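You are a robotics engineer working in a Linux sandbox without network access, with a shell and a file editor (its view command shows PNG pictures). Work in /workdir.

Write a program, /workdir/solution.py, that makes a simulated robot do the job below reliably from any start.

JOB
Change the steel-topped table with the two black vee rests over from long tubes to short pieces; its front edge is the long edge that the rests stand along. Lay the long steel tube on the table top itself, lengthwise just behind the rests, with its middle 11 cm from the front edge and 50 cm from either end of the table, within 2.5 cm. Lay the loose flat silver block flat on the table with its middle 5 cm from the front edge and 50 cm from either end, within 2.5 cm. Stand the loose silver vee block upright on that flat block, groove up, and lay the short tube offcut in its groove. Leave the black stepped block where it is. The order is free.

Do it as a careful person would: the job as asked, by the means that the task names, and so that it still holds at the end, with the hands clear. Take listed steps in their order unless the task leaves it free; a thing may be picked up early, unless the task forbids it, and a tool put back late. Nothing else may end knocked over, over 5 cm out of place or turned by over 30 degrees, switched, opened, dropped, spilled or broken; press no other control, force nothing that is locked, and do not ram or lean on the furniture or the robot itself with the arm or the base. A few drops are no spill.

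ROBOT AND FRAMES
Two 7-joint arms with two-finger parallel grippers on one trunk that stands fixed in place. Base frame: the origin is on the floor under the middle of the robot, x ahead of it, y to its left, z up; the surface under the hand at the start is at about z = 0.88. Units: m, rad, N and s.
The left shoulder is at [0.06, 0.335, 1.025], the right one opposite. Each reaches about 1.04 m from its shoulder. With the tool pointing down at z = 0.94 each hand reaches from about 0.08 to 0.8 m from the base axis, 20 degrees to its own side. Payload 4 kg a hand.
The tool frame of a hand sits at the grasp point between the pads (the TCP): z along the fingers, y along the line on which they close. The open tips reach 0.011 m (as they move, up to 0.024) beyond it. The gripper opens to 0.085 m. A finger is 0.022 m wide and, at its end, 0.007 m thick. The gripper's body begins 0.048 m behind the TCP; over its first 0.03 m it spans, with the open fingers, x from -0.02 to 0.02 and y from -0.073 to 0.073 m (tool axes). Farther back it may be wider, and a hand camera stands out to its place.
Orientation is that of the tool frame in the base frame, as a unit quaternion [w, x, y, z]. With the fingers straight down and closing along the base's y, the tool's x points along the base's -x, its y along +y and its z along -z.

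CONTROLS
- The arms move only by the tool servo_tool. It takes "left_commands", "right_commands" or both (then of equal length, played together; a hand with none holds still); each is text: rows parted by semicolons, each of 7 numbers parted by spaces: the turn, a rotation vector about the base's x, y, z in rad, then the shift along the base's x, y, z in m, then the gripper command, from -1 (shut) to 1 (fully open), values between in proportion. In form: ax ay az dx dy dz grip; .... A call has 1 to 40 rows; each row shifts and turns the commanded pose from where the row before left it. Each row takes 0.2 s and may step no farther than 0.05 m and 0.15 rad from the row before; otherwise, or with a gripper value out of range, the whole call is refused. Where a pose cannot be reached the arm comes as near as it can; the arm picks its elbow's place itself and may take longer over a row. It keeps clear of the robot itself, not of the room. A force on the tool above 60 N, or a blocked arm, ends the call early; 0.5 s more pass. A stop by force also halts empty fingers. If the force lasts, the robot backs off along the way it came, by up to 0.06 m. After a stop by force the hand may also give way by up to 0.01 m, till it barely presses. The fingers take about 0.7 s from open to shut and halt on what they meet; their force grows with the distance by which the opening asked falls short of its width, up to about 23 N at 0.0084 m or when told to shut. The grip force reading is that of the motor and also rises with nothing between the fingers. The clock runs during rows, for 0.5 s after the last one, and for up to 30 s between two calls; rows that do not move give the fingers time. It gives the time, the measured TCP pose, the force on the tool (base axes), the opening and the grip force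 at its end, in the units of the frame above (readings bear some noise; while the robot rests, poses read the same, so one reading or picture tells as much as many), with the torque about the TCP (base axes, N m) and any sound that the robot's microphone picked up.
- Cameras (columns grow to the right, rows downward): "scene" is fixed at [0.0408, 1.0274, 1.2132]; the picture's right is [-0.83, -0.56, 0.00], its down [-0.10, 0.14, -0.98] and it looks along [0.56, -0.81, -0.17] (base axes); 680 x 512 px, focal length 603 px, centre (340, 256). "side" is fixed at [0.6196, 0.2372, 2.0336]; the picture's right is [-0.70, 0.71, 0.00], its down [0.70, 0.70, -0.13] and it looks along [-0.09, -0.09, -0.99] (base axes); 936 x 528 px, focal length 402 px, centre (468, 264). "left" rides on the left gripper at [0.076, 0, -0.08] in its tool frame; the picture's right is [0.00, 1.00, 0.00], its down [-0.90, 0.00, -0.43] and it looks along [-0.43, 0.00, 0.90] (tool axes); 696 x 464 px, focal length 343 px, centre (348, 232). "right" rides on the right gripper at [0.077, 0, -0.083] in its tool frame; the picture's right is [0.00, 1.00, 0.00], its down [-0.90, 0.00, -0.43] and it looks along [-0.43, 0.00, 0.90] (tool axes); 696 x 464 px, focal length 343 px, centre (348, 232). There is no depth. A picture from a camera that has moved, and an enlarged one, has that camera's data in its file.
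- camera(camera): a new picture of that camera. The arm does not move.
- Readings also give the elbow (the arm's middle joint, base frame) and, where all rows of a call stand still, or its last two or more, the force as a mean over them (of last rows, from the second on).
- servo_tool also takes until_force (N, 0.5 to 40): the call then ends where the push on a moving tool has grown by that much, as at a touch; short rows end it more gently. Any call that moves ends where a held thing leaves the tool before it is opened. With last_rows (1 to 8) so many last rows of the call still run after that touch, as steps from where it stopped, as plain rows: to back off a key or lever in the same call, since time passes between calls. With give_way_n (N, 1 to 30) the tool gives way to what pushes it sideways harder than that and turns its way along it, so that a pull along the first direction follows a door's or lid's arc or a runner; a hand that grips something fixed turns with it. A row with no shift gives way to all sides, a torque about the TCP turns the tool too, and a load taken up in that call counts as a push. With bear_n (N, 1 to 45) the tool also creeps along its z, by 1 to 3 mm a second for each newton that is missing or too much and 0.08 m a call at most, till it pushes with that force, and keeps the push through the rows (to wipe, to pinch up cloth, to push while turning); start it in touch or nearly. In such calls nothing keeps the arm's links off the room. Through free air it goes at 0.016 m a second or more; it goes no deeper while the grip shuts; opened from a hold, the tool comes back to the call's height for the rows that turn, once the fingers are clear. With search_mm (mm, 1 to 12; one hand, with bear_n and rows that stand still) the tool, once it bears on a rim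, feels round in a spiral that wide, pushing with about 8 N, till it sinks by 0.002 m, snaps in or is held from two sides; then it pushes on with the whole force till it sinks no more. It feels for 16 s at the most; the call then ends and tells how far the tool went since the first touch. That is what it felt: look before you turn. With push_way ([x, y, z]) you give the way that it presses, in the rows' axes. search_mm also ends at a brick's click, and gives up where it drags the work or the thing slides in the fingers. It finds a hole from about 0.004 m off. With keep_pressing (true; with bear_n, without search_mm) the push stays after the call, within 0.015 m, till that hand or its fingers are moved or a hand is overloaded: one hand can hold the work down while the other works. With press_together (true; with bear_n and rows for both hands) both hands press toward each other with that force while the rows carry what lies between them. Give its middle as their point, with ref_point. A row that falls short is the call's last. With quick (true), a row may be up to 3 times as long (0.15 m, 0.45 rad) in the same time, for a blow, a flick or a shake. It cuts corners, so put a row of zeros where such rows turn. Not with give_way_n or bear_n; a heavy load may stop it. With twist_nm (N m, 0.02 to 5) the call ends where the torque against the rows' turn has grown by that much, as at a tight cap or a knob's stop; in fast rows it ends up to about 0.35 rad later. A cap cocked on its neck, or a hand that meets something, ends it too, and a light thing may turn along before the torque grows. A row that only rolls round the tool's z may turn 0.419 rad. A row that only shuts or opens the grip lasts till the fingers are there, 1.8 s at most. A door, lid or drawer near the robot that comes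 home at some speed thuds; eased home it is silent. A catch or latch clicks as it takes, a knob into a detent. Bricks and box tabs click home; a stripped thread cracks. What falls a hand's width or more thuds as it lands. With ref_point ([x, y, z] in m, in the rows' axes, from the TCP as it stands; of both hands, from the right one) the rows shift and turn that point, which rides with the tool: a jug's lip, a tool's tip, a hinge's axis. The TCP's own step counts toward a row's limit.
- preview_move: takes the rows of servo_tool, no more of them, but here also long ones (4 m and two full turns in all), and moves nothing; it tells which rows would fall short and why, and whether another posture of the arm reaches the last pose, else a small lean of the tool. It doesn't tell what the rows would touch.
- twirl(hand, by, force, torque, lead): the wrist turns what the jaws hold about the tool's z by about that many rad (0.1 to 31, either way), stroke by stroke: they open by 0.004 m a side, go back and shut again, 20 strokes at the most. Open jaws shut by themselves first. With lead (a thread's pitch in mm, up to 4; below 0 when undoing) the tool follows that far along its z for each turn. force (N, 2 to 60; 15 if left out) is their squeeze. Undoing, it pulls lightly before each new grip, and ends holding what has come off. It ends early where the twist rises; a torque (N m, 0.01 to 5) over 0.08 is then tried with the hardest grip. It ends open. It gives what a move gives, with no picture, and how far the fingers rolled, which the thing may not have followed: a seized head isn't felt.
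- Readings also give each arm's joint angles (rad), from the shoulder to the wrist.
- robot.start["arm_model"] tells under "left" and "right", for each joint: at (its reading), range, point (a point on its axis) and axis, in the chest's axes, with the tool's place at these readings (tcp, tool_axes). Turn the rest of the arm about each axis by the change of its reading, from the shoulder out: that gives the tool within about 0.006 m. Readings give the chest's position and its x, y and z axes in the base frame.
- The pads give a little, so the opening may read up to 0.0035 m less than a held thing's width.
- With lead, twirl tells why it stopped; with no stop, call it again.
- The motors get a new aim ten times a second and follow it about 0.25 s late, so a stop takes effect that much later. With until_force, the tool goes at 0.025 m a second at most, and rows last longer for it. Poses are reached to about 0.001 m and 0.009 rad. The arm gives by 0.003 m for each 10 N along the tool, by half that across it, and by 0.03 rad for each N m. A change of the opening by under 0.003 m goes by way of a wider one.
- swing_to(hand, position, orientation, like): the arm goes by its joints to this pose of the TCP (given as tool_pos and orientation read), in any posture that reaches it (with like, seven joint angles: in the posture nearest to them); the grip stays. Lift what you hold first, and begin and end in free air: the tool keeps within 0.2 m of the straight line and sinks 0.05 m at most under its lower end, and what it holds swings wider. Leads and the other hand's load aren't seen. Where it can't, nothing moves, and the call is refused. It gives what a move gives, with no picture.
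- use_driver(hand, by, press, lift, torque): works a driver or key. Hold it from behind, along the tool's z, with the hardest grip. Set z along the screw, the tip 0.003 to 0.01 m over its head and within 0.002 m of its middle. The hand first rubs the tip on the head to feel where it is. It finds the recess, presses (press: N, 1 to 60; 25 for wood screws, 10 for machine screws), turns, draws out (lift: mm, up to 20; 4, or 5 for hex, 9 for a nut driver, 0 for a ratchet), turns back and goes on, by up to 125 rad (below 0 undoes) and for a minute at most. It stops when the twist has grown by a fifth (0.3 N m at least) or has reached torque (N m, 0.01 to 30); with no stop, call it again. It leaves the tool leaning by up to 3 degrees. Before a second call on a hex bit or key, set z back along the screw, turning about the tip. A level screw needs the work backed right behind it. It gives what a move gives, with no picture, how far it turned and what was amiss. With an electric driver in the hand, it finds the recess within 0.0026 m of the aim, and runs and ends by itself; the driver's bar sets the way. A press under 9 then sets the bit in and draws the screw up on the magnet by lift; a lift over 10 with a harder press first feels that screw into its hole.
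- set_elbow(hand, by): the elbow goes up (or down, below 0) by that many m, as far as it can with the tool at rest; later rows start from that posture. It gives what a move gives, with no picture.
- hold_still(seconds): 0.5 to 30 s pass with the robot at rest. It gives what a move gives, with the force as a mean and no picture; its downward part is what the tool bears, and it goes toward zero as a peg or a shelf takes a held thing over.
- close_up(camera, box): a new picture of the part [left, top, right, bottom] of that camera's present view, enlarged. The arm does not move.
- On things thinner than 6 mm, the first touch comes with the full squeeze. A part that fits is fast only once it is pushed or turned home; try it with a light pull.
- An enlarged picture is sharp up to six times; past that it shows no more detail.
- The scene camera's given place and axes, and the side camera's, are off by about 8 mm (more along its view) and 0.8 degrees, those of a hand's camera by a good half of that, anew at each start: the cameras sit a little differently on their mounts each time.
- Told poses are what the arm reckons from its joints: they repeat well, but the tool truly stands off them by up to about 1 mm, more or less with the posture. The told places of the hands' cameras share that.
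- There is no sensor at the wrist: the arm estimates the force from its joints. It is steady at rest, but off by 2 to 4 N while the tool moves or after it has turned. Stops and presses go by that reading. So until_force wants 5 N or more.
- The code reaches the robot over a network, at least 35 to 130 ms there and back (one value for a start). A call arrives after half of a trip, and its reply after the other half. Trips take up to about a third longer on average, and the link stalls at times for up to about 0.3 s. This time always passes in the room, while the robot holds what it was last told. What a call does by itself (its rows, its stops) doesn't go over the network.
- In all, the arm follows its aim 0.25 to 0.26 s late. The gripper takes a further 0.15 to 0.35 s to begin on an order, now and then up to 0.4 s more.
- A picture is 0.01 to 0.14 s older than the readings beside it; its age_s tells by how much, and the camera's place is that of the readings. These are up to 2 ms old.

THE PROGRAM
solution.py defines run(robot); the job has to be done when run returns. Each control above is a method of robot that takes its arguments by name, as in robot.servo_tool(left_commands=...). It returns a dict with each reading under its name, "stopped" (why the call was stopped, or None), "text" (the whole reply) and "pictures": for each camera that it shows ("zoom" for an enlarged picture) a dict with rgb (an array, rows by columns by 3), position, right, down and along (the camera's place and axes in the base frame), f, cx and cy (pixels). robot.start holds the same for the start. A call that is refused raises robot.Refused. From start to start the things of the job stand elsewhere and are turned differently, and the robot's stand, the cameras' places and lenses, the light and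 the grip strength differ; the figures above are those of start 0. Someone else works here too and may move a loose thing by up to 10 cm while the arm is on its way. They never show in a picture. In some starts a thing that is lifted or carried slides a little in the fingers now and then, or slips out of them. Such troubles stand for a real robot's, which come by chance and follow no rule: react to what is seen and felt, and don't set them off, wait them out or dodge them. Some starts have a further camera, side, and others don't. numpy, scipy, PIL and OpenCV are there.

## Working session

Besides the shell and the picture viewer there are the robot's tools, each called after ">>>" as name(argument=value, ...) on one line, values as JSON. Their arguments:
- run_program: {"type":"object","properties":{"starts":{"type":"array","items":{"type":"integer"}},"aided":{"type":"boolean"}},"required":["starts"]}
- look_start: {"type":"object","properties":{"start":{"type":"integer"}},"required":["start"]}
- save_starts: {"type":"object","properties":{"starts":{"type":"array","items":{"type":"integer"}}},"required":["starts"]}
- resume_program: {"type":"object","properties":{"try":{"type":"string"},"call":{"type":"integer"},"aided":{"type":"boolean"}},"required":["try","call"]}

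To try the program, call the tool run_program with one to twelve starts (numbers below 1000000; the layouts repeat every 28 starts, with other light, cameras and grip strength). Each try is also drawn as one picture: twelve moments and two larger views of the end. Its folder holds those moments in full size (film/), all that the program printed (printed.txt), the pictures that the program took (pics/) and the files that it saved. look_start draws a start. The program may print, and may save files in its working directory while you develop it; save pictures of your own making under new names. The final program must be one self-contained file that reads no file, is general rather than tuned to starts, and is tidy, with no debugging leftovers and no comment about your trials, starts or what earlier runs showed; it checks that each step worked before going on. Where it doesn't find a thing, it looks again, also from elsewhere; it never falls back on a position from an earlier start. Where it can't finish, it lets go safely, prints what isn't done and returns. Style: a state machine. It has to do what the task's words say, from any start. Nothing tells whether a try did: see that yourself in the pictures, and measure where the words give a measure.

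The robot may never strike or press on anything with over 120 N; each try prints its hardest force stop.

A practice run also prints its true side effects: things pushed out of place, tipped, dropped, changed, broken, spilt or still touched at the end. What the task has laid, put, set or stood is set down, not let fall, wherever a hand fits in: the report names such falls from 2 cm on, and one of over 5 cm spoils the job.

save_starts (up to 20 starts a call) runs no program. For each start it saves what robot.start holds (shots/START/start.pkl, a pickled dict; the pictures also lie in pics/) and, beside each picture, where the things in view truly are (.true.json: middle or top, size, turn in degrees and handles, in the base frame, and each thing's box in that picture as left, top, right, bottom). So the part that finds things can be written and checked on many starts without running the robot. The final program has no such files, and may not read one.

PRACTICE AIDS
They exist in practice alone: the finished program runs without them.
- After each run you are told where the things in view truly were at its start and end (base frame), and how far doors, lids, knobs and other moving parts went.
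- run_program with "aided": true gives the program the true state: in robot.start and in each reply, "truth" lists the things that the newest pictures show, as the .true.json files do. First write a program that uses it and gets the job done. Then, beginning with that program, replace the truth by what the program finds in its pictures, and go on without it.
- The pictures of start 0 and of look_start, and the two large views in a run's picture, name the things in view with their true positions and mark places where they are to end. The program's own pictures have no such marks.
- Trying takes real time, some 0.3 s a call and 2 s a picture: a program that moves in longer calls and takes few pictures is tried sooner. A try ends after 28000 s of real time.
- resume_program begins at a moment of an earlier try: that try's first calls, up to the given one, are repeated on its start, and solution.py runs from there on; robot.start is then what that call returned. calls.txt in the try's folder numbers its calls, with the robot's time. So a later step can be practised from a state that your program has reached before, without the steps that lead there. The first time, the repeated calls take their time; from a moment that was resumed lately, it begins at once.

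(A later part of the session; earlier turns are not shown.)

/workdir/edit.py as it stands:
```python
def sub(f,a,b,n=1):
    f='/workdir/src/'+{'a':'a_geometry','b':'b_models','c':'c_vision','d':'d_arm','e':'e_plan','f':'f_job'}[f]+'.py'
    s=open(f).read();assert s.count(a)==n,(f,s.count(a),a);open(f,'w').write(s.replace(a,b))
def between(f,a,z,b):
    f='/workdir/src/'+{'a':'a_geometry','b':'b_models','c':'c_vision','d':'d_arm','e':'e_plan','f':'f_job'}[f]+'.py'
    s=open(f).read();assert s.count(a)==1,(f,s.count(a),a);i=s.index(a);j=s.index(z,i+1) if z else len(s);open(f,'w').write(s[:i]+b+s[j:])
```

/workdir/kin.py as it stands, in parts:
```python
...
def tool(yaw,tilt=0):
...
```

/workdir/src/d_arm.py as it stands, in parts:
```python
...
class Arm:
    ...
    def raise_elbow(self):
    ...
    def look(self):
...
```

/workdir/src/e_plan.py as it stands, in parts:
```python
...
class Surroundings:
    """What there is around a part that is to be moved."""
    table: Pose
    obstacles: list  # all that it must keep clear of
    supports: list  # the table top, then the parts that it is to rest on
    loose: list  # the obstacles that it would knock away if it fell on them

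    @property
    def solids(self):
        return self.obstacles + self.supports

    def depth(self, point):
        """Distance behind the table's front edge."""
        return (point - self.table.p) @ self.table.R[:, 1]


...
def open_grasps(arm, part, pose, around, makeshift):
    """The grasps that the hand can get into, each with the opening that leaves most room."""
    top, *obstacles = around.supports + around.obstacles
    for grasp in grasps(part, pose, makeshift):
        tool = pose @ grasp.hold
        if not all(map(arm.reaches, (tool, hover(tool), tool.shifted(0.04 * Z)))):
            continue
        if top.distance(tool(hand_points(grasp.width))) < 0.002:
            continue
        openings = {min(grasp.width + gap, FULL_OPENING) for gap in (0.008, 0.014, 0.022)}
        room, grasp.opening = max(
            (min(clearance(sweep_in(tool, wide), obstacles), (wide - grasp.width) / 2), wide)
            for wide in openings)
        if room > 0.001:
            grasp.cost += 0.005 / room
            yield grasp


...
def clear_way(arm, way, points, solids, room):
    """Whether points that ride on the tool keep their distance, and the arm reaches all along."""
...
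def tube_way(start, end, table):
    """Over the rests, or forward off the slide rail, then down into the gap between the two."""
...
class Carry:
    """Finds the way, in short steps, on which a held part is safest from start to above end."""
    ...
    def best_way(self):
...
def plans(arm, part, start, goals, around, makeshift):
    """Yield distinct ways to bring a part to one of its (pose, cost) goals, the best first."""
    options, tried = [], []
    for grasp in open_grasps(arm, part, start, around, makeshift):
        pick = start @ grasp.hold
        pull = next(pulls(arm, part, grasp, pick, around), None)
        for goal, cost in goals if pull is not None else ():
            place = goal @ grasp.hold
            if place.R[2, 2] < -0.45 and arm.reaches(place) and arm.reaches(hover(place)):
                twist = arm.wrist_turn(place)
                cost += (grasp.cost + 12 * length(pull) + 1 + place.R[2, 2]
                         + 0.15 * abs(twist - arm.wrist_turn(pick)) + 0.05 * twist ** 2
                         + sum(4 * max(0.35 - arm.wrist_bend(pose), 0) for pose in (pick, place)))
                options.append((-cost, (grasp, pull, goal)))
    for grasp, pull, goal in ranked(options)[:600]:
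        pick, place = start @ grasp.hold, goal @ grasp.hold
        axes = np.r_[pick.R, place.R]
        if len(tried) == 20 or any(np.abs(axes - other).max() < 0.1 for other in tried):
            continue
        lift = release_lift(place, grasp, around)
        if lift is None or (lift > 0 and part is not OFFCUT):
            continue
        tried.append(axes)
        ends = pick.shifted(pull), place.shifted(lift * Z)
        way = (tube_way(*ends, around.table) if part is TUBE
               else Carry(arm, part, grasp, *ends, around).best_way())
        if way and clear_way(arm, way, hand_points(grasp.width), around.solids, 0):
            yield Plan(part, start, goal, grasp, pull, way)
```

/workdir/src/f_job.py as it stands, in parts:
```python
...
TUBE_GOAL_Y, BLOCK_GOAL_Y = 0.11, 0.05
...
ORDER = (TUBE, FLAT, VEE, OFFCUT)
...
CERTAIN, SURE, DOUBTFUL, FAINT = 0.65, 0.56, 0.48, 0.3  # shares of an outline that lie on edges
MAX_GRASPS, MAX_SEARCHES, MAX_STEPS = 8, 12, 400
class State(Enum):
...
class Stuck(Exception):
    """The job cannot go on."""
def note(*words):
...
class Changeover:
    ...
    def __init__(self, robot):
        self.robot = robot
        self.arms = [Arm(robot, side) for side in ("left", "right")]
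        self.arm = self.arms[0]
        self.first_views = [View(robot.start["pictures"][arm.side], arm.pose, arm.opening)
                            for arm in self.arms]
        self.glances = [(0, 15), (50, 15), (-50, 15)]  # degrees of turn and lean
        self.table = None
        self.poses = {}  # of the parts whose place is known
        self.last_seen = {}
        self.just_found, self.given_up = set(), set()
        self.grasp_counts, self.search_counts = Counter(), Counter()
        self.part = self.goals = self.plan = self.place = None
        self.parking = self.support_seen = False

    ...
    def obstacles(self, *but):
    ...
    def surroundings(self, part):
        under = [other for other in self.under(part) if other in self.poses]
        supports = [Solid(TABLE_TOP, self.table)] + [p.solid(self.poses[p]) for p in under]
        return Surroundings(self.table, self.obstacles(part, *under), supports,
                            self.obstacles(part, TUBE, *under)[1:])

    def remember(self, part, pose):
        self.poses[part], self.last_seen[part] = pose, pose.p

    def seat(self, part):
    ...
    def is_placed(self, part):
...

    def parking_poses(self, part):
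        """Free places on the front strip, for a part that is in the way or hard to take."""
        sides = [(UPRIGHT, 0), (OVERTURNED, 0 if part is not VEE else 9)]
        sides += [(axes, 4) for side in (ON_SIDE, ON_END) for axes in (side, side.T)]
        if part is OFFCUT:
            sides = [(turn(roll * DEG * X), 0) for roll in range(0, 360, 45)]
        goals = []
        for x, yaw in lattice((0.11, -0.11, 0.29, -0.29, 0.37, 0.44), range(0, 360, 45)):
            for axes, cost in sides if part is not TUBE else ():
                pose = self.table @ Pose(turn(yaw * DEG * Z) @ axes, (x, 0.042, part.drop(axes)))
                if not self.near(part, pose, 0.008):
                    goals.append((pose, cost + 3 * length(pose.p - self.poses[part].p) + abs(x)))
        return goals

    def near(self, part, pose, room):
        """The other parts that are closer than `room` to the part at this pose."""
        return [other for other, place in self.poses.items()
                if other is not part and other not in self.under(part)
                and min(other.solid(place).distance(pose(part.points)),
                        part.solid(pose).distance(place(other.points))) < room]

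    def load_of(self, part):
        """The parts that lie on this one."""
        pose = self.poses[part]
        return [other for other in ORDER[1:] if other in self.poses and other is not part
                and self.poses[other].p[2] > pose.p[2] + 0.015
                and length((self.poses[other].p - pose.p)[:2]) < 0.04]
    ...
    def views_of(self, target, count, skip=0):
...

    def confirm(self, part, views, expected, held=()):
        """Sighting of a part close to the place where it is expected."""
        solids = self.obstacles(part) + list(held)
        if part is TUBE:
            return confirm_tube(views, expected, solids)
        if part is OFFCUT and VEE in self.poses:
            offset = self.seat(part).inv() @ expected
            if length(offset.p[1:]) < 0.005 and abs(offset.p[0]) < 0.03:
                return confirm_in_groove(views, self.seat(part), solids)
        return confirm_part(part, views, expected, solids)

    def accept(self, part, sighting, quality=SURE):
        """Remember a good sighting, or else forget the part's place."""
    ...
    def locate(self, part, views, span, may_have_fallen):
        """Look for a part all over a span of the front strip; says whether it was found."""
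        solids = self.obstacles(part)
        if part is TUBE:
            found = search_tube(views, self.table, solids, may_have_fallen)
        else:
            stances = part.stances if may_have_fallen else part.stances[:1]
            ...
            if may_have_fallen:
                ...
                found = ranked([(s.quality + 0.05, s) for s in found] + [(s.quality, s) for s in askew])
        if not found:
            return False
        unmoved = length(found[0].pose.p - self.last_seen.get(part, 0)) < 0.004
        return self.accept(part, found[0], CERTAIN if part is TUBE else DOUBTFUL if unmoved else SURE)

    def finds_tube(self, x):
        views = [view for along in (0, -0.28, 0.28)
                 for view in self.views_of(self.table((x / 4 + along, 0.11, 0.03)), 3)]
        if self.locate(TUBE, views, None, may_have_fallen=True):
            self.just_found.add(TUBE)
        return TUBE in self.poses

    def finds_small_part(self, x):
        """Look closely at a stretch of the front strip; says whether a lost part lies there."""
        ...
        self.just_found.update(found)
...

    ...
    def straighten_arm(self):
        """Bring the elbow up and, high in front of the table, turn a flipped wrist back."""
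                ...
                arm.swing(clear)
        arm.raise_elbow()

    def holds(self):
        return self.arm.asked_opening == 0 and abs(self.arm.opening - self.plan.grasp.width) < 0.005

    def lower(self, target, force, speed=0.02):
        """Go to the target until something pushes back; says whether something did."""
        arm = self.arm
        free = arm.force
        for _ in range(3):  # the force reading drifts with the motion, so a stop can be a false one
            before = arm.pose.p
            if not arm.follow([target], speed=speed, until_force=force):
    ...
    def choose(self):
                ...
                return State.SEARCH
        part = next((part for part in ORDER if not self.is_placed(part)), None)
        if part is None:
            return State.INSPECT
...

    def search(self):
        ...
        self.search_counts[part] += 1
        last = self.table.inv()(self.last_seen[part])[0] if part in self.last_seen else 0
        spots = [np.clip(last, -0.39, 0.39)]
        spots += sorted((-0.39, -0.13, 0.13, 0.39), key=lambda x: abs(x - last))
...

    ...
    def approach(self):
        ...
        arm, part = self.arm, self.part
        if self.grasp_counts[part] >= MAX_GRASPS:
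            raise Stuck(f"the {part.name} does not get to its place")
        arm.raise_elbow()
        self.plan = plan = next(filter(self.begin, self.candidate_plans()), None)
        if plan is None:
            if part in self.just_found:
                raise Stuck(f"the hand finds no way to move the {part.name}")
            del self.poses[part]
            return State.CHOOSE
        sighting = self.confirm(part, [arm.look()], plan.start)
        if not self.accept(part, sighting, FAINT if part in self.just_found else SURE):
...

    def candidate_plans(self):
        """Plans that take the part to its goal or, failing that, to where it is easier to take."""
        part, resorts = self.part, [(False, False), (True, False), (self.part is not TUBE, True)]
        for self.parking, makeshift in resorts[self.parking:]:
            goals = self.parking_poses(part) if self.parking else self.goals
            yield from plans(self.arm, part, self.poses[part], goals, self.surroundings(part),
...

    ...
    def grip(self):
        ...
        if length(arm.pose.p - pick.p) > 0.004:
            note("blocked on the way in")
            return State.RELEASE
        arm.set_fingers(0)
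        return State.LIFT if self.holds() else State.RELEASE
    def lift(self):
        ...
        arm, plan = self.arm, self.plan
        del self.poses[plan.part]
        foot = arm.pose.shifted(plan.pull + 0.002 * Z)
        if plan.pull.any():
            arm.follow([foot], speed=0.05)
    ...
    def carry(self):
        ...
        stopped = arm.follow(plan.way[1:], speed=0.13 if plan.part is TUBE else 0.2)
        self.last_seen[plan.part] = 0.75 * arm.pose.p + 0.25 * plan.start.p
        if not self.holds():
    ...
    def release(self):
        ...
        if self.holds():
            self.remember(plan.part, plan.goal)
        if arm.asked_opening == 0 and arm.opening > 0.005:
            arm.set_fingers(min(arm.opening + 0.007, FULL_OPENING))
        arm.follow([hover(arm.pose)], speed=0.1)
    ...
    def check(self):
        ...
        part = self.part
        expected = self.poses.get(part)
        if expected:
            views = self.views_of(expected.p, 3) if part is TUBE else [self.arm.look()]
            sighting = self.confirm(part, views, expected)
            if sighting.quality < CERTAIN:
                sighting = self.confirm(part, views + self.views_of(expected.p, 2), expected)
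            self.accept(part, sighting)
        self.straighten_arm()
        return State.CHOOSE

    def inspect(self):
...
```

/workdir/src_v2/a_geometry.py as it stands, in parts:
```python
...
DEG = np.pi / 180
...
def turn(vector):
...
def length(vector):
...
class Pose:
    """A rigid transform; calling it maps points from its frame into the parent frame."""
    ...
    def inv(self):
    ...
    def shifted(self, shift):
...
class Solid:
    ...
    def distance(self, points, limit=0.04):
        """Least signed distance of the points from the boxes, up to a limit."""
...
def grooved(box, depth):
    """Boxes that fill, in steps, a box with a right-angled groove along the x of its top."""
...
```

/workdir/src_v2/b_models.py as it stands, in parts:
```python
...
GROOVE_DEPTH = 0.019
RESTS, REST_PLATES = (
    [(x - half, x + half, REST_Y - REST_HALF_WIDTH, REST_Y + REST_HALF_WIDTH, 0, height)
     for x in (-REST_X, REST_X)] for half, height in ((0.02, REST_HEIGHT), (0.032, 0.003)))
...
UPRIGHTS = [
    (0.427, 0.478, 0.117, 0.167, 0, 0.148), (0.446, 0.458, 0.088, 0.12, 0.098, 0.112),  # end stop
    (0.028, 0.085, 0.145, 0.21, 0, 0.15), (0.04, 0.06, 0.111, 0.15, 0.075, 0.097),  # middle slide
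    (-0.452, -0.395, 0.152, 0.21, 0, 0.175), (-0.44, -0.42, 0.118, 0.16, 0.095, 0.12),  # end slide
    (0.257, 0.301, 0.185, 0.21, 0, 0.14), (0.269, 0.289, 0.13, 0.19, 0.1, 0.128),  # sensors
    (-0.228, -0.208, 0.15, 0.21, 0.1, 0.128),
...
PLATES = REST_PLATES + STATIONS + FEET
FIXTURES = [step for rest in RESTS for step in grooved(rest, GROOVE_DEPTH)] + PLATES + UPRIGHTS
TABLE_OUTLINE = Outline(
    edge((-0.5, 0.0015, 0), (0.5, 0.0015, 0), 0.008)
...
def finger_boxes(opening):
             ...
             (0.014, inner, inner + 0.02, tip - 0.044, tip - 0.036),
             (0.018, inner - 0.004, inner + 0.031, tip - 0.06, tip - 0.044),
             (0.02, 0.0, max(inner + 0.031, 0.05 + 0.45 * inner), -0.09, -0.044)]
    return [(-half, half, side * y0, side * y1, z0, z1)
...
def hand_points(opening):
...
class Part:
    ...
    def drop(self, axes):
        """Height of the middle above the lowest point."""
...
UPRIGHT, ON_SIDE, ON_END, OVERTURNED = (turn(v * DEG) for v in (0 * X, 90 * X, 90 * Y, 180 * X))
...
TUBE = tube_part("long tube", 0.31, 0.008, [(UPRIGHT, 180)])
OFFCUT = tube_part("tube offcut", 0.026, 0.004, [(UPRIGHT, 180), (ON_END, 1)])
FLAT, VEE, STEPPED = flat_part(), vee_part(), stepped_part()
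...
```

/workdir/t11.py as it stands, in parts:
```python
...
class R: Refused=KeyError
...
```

View /tmp/v.png

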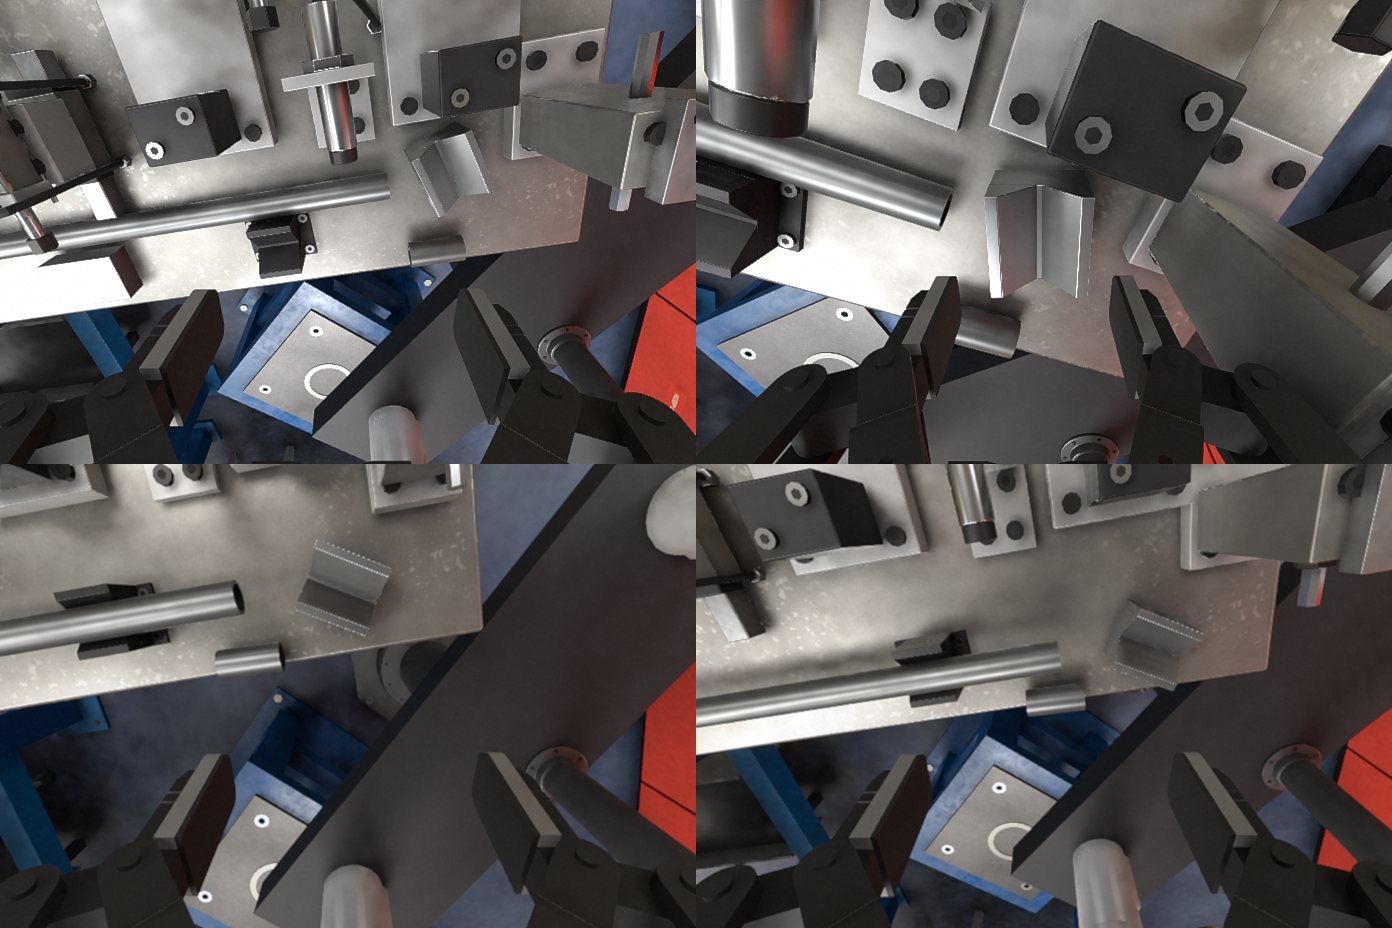

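```bash
cd /workdir && export OMP_NUM_THREADS=1 && which gcc cc clang g++; python -c "import numba" 2>&1 | tail -1; grep "sighting tube offcut" runs/015_start35/log.txt | cut -c1-90; python - <<'E'
from edit import *
sub('b','''             (0.018, inner - 0.004, inner + 0.031, tip - 0.06, tip - 0.044),
             (0.02, 0.0, max(inner + 0.031, 0.05 + 0.45 * inner), -0.09, -0.044)]''','''             (0.02, inner - 0.004, inner + 0.034, tip - 0.06, tip - 0.044),
             (0.022, 0.0, max(inner + 0.034, 0.054 + 0.45 * inner), -0.09, -0.044)]''')
sub('b','''FIXTURES = [step for rest in RESTS for step in grooved(rest, GROOVE_DEPTH)] + PLATES + UPRIGHTS
''','''FIXTURES = ([step for rest in RESTS for step in grooved(rest, GROOVE_DEPTH)] + PLATES
            + [np.add(box, (-0.002, 0.002) * 3) for box in UPRIGHTS])
''')
sub('e','''        tried.append(axes)
        ends = pick.shifted(pull), place.shifted(lift * Z)
        way = (tube_way(*ends, around.table) if part is TUBE
               else Carry(arm, part, grasp, *ends, around).best_way())
        if way and clear_way(arm, way, hand_points(grasp.width), around.solids, 0):
            yield''','''        ends = pick.shifted(pull), place.shifted(lift * Z)
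        if part is TUBE:
            way = tube_way(*ends, around.table)
            if not clear_way(arm, way, hand_points(grasp.width), around.solids, 0):
                continue
        else:
            way = Carry(arm, part, grasp, *ends, around).best_way()
        tried.append(axes)
        if way:
            yield''')
sub('e','''    loose: list  # the obstacles that it would knock away if it fell on them
''','''    loose: list  # the obstacles that it would knock away if it fell on them
    barred: list  # tool poses on the way to which the hand has met something
''')
sub('e','''        if top.distance(tool(hand_points(grasp.width))) < 0.002:
            continue
''','''        if top.distance(tool(hand_points(grasp.width))) < 0.002 or around.bars(tool):
            continue
''')
sub('e','''    def depth(self, point):
        """Distance''','''    def bars(self, tool):
        return any(length(tool.p - pose.p) < 0.015 and np.abs(tool.R - pose.R).max() < 0.3
                   for pose in self.barred)

    def depth(self, point):
        """Distance''')
sub('f','self.obstacles(part, TUBE, *under)[1:])','self.obstacles(part, TUBE, *under)[1:], self.barred)')
sub('f','''        self.last_seen = {}
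        self.just_found, self.given_up = set(), set()
''','''        self.last_seen, self.likely_at = {}, {}
        self.just_found, self.given_up, self.dropped = set(), set(), set()
        self.barred = []
''')
sub('f','''        self.poses[part], self.last_seen[part] = pose, pose.p
''','''        self.poses[part] = pose
        self.last_seen[part] = self.likely_at[part] = pose.p
''')
sub('f','''        last = self.table.inv()(self.last_seen[part])[0] if part in self.last_seen else 0
''','''        last = self.table.inv()(self.likely_at.get(part, self.table.p))[0]
''')
sub('f','self.last_seen[plan.part] = 0.75','self.likely_at[plan.part] = 0.75')
sub('f','''        unmoved = length(''','''        self.likely_at.setdefault(part, found[0].pose.p)
        unmoved = length(''')
sub('f','''            note("blocked on the way in")
''','''            note("blocked on the way in")
            self.barred.append(pick)
''')
sub('f','''        del self.poses[plan.part]
        foot''','''        del self.poses[plan.part]
        self.dropped.add(plan.part)  # unless it is still held when the fingers open
        foot''')
sub('f','''            self.remember(plan.part, plan.goal)
''','''            self.remember(plan.part, plan.goal)
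            self.dropped.discard(plan.part)
''')
sub('f','''        part = next((part for part in ORDER if not self.is_placed(part)), None)
''','''        part = next((part for part in ORDER if part in self.dropped or not self.is_placed(part)), None)
''')
sub('f','''        if self.grasp_counts[part] >= MAX_GRASPS:
            raise Stuck(f"the {part.name} does not get to its place")
        arm.raise_elbow()
        self.plan = plan = next(filter(self.begin, self.candidate_plans()), None)
        if plan is None:
            if part in self.just_found:
                raise Stuck(f"the hand finds no way to move the {part.name}")
            del self.poses[part]
            return State.CHOOSE
''','''        arm.raise_elbow()
        self.plan = plan = next(filter(self.begin, self.candidate_plans()), None)
        if plan is None:
            if part in self.dropped and self.is_placed(part):
                self.dropped.remove(part)
            elif part in self.just_found:
                raise Stuck(f"the hand finds no way to bring the {part.name} to its place")
            else:
                del self.poses[part]
            return State.CHOOSE
''')
sub('f','''        for self.parking, makeshift in resorts[self.parking:]:
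''','''        if self.grasp_counts[part] >= MAX_GRASPS:
            return
        for self.parking, makeshift in resorts[self.parking:]:
''')
between('f','    def parking_poses(','    def near(','''    def parking_poses(self, part):
        """Free places on the front strip, for a part that is in the way or hard to take.

        One that cannot be righted in one go is left with its top facing the front.
        """
        if part is TUBE:
            return []
        if part is OFFCUT:
            right, halfway = [turn(roll * DEG * X) for roll in range(0, 360, 45)], []
            right_or_not = [(axes, 0) for axes in right] + [(ON_END, 4), (ON_END.T, 4)]
        else:
            right = [UPRIGHT, OVERTURNED] if part is FLAT else [UPRIGHT]
            halfway = [ON_SIDE @ turn(spin * DEG * Z) @ axes
                       for axes in right for spin in (0, 90, 180, 270)]
            right_or_not = [(axes, 0) for axes in right] + [(OVERTURNED, 9)] * (part is VEE)
        stances = [(turn(yaw * DEG * Z) @ axes, cost) for axes, cost in right_or_not
                   for yaw in range(0, 360, 45)] + [(axes, 4) for axes in halfway]
        now, goals = self.poses[part], []
        for x, (axes, cost) in itertools.product((0, 0.11, -0.11, 0.29, -0.29, 0.37, 0.44), stances):
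            pose = self.table @ Pose(axes, (x, 0.042, part.drop(axes)))
            useful = length(pose.p - now.p) > 0.05 or pose.R[2] @ now.R[2] < 0.9
            if useful and not self.near(part, pose, 0.008) and (x or part is FLAT):
                goals.append((pose, cost + 3 * length(pose.p - now.p) + abs(x)))
        return goals

''')
between('f','''        expected = self.poses.get(part)
        if expected:''','''        self.straighten_arm()''','''        expected = self.poses.get(part)
        if expected and part is TUBE:
            self.locate(TUBE, self.views_along_tube(1), None, may_have_fallen=False)
        elif expected:
            views = [self.arm.look()]
            sighting = self.confirm(part, views, expected)
            if sighting.quality < CERTAIN:
                sighting = self.confirm(part, views + self.views_of(expected.p, 2), expected)
            self.accept(part, sighting)
''')
between('f','    def finds_tube(','    def finds_small_part(','''    def finds_tube(self, x):
        if self.locate(TUBE, self.views_along_tube(3, x / 4), None, may_have_fallen=True):
            self.just_found.add(TUBE)
        return TUBE in self.poses

''')
sub('f','''    def confirm(self, part, views, expected, held=()):
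        """Sighting of a part close to the place where it is expected."""
        solids = self.obstacles(part) + list(held)
''','''    def views_along_tube(self, count, middle=0):
        return [view for x in (0, 0.26, -0.26)
                for view in self.views_of(self.table((middle + x, TUBE_GOAL_Y, 0.03)), count)]

    def confirm(self, part, views, expected):
        """Sighting of a part close to the place where it is expected."""
        solids = self.obstacles(part)
''')
sub('f','''        if not found:
            return False
''','''        if not found:
            self.poses.pop(part, None)
            return False
''')
E
python t23.py | head -3; python t11.py $(seq 0 13) > /tmp/a.txt & python t11.py $(seq 14 27) > /tmp/b.txt; wait; cat /tmp/a.txt /tmp/b.txt | sed -E 's/x0 c1.3 \|[^|]*//; s/ p0//g; s/ n[0-9]+//g'
```

```text
ModuleNotFoundError: No module named 'numba'
sighting tube offcut [300.9  11.1  12.5] yaw 2.3 tilt 0 0.54 3.8 TRUE [300.4   9.5  12.1] 
sighting tube offcut [ 54.  127.5  41.6] yaw -98.3 tilt 79 0.46 2.1 TRUE [300.4   9.5  12.
sighting tube offcut [-246.9   54.5   12.5] yaw 156.5 tilt 0 0.41 1.8 TRUE [300.4   9.5  1
sighting tube offcut [300.7  10.2  11.5] yaw -1.5 tilt 8 0.77 5.0 TRUE [300.4   9.5  12.1]
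sighting tube offcut [300.5   9.4  11.5] yaw -1.2 tilt 8 0.67 2.0 TRUE [300.4   9.5  12.1]
sighting tube offcut [300.6  10.1  11.5] yaw -1.7 tilt 8 0.77 2.0 TRUE [300.4   9.5  12.1]
sighting tube offcut [301.    9.3  11.5] yaw -0.8 tilt 8 0.79 1.0 TRUE [300.4   9.5  12.1]
sighting tube offcut [-2.5 51.4 68.7] yaw -88.9 tilt 0 0.87 1.0 TRUE [-1.5 51.4 69.1] 91.0
sighting tube offcut [-2.2 51.6 68.7] yaw -88.8 tilt 0 0.82 3.0 TRUE [-1.5 51.4 69.1] 91.0
0 (55, 97.5, 11.5) 0 long tube [-0.    0.26 -0.97] [-0.    0.26 -0.97] [-60.  92.  33.] 7.2 hand 0.0038 load -0.011 0
0 (90, 97.5, 11.5) 0 NONE long tube
0 (-50, 97.5, 11.5) 0 long tube [-0.    0.26 -0.97] [-0.  0. -1.] [ 0. 98. 33.] 2.3 hand 0.0038 load -0.0113 0
0 | w55/77 l30 c1.2 b0.4 up68 r6 v48 4s | w52/74 l22 c0.7 b0.4 up87 r7 v48 3s lift 0
1 | w55/63 l0 c2.5 b0.9 up62 r11 v48 9s | w25/47 l30 c2.1 b0.1 up87 r22 v48 2s lift 11
2 | w50/64 l15 c1.0 b0.8 up62 r9 v48 5s | w52/74 l0 c0.5 b0.8 up86 r11 v48 2s lift 3
3 | w50/72 l22 c0.7 b0.6 up62 r17 v48 5s | w52/74 l30 c1.0 b0.3 up88 r14 v48 2s lift 0
4 | w50/72 l60 c3.1 b-0.4 up62 r22 v50 3s | w52/74 l0 c0.5 b0.8 up86 r11 v48 3s lift 3
5 | w55/77 l38 c1.7 b-0.0 up62 r29 v24 6s | w52/66 l0 c0.7 b0.9 up80 r7 v48 2s lift 3
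6 | w50/64 l30 c1.0 b0.5 up62 r10 v50 5s | w52/74 l0 c0.5 b0.8 up86 r11 v48 3s lift 3
7 | w50/64 l0 c0.9 b0.8 up62 r6 v48 6s | w52/74 l0 c0.5 b0.8 up86 r16 v48 3s lift 3
8 | w55/77 l23 c1.0 b0.4 up62 r7 v24 7s | w52/66 l-23 c1.3 b0.7 up87 r11 v48 2s lift 0
9 | w50/72 l15 c0.7 b0.5 up62 r14 v48 3s | w52/74 l0 c0.5 b0.8 up86 r7 v48 2s lift 3
10 | w55/63 l15 c1.9 b0.6 up62 r10 v48 6s | w52/74 l0 c0.5 b0.8 up86 r10 v48 2s lift 3
11 | w50/58 l30 c1.6 b0.4 up80 r7 v36 4s | w52/66 l23 c1.1 b0.5 up87 r11 v48 4s lift 0
12 | w55/77 l37 c1.5 b-0.0 up62 r22 v48 3s | w52/74 l0 c0.5 b0.8 up80 r7 v48 2s lift 3
13 | w50/64 l8 c0.7 b0.8 up62 r6 v41 4s | w52/74 l0 c0.5 b0.8 up86 r8 v41 2s lift 3
14 | w55/77 l37 c1.5 b-0.0 up62 r29 v41 3s | w52/74 l8 c0.5 b0.9 up86 r9 v41 3s lift 1
15 | w50/72 l23 c0.6 b0.5 up62 r21 v24 4s | w25/47 l0 c1.5 b0.9 up92 r10 v41 3s lift 11
16 | w50/72 l7 c0.7 b0.8 up62 r6 v50 4s | w52/74 l0 c0.5 b0.8 up86 r11 v48 3s lift 3
17 | w50/72 l15 c0.6 b0.7 up62 r15 v48 4s | w52/74 l-7 c0.5 b0.8 up86 r5 v48 2s lift 1
18 | w50/72 l22 c0.6 b0.4 up62 r8 v48 4s | w52/74 l0 c0.5 b0.8 up86 r11 v48 3s lift 3
19 | w55/69 l22 c2.4 b0.4 up62 r8 v48 6s | w52/74 l0 c0.5 b0.8 up86 r11 v48 3s lift 3
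20 | w50/72 l30 c0.8 b0.2 up62 r30 v41 4s | w52/74 l0 c0.5 b0.8 up86 r10 v41 2s lift 3
21 | w55/63 l0 c3.2 b0.9 up62 r11 v48 4s | w52/74 l22 c0.6 b0.7 up87 r7 v36 2s lift 0
22 | w50/72 l30 c1.0 b0.4 up62 r19 v36 5s |PARK w25/47 l30 c4.0 b0.2 up20 r17 v42 2s lift 0 | w52/74 l15 c0.5 b0.6 up92 r11 v36 4s lift 1
23 | w50/64 l15 c0.9 b0.7 up62 r5 v41 5s | w52/74 l0 c0.5 b0.8 up86 r11 v41 3s lift 3
24 | w55/77 l30 c1.3 b0.3 up62 r7 v41 4s | w52/74 l0 c0.5 b0.8 up92 r10 v41 3s lift 3
25 | w50/72 l30 c0.9 b0.4 up62 r7 v41 4s | w52/74 l7 c0.5 b0.7 up86 r10 v41 3s lift 1
26 | w50/72 l23 c0.8 b0.6 up62 r11 v36 6s | w52/74 l22 c0.6 b0.5 up87 r8 v48 2s lift 0
27 | w50/72 l22 c1.0 b0.4 up62 r7 v41 4s | w52/74 l0 c0.5 b0.8 up86 r11 v41 3s lift 3which: no gcc in (/usr/local/sbin:/usr/local/bin:/usr/sbin:/usr/bin:/sbin:/bin)
which: no cc in (/usr/local/sbin:/usr/local/bin:/usr/sbin:/usr/bin:/sbin:/bin)
which: no clang in (/usr/local/sbin:/usr/local/bin:/usr/sbin:/usr/bin:/sbin:/bin)
which: no g++ in (/usr/local/sbin:/usr/local/bin:/usr/sbin:/usr/bin:/sbin:/bin)
```

```bash
cd /workdir && ls && wc -l src/*.py && cat mk.sh && cat devwrap.py && cat edit.py
```

```text
anom.py
cache
cal0.npy
collect.py
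dev.py
devwrap.py
edit.py
head.py
kin.py
lg.sh
mk.sh
mont.py
mounts.pkl
pics
pics0.pkl
runs
shots
sol_v1_dev.py
solution.py
src
src_v1
src_v2
start0
summ.py
t1.py
t10.py
t11.py
t12.py
t13.py
t14.py
t15.py
t16.py
t17.py
t18.py
t19.py
t2.py
t20.py
t21.py
t22.py
t23.py
t24.py
t25.py
t3.py
t4.py
t5.py
t6.py
t7.py
t8.py
t9.py
v
  195 src/a_geometry.py
  165 src/b_models.py
  453 src/c_vision.py
  145 src/d_arm.py
  334 src/e_plan.py
  622 src/f_job.py
 1914 total
#!/bin/bash
cd /workdir; (cat src/*.py; echo; echo "_INJECT=${1:-{\}}"; cat devwrap.py) > solution.py; python -c "import ast;ast.parse(open('solution.py').read())"


import pickle as _pk, time as _time, traceback as _tb
np.set_printoptions(suppress=True, precision=4, linewidth=200)
_N={'long tube':'long tube','flat block':'setup block','vee block':'vee block','tube offcut':'tube offcut','stepped block':'step block'}
import os as _os,re as _re
_S=[''];_START=int(_re.search(r'start(\d+)',_os.getcwd()+'/start0')[1]);_ALL=globals().get('_INJECT',{}).get(_START,[]);_DROP=[x for x in _ALL if len(x)==2];_FAKE=[x for x in _ALL if len(x)==3]
def _mv(p,dx,dy,yaw=0):
    _J.remember(p,_J.poses[p].nudged(np.r_[_J.table.R@(dx,dy,0),0,0,yaw*DEG]))
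    if p is RESTS_ON.get(_J.part): _J.goals=_J.goal_poses(_J.part)
def _flip():
    _J.arm.reading=dict(_J.arm.reading,**{'left_joint angles':[0,0,0,0,3,0,0]});_J.straighten_arm()
class _Rec:
    def __init__(s,robot):
        s._r=robot;s.start=robot.start;s.Refused=robot.Refused;s.last=robot.start;s.truth=robot.start.get('truth');s.n=0;s.pics=open('pics.pkl','wb');s.k=0
    def __getattr__(s,name):
        def f(**kw):
            s.n+=1
            if name=='servo_tool' and _DROP and _S[0]=='CARRY' and _J.part.name==_DROP[0][0]:
                rows=kw['left_commands'].split(';');k=int(_DROP.pop(0)[1]*len(rows));rows=(rows+['0 0 0 0 0 0 -1']*5)[:k+2]
                rows[k:]=[' '.join(x.split()[:6]+[str(min(1,2*(_J.arm.opening+.005)/.0853-1))]) for x in rows[k:]]
                s._r.servo_tool(left_commands=';'.join(rows));g=rows[-1].split()[-1];note('! injected drop');s.n+=1
                kw=dict(left_commands=';'.join([f'0 0 0 0 0 .012 {g}']*4+['0 0 0 0 0 0 -1']*6))
            try: r=getattr(s._r,name)(**kw)
            except s.Refused as e: note('  REFUSED',name,e);raise
            s.truth=r.get('truth') or s.truth
            if 'left_tool_pos' in r:
                s.last=r;T=_J.table or Pose()
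                note(f'  #{s.n}',name[:5],r['t'],(T.inv()(r['left_tool_pos'])*1e3).round(1),'F',r['left_wrist_force'],'w',r['left_grip_width'],r['left_finger_force'],np.round(r['left_joint angles'],1),(r['stopped'] or '')[:110],*[l for l in r['text'].split('\n') if 'sound' in l or 'hear' in l])
            elif name=='preview_move':
                if 'short' in r['text']: note('  preview',r['text'][:300])
            elif r['pictures']:
                _pk.dump((list(r['pictures'].values())[0],{**{k:v for k,v in s.last.items() if k!='pictures'},'truth':s.truth}),s.pics);s.pics.flush();note('  pic',s.k);s.k+=1
            return r
        return f
def note(*words):
    if words[0]=='STATE':
        _S[0]=words[1]
        if _FAKE and _FAKE[0][0]==words[1] and _FAKE[0][1] in str(words[2]):
            c=_FAKE.pop(0)[2];note('! fake',c);exec(c)
    T=_J.table or Pose();o=[];tr=None
    for w in words:
        if isinstance(w,Part):
            tr=[t for t in _R.truth or [] if t['name']==_N[w.name]];w=w.name
        if isinstance(w,Pose):
            q=T.inv()@w;w=f'{(q.p*1e3).round(1)} yaw {bearing(q.R[:,0])/DEG:.1f} tilt {np.arccos(np.clip(abs(q.R[2,2]),-1,1))/DEG:.0f}'
        o.append(w)
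    if tr and words[0]!='plan': o+=['TRUE',(T.inv()(tr[0]['centre'])*1e3).round(1),(tr[0]['yaw']+135+180)%360-180,tr[0]['tilt']]
    if words[0]!='seen': print(*o,file=_F,flush=True)
def run(robot):
    global _J,_R,_F
    _F=open('log.txt','w');_R=_Rec(robot);_J=Changeover(_R);t=_time.time()
    note(_os.getcwd());_J.run();note('real',_time.time()-t,'cpu',_time.process_time())
def sub(f,a,b,n=1):
    f='/workdir/src/'+{'a':'a_geometry','b':'b_models','c':'c_vision','d':'d_arm','e':'e_plan','f':'f_job'}[f]+'.py'
    s=open(f).read();assert s.count(a)==n,(f,s.count(a),a);open(f,'w').write(s.replace(a,b))
def between(f,a,z,b):
    f='/workdir/src/'+{'a':'a_geometry','b':'b_models','c':'c_vision','d':'d_arm','e':'e_plan','f':'f_job'}[f]+'.py'
    s=open(f).read();assert s.count(a)==1,(f,s.count(a),a);i=s.index(a);j=s.index(z,i+1) if z else len(s);open(f,'w').write(s[:i]+b+s[j:])
```

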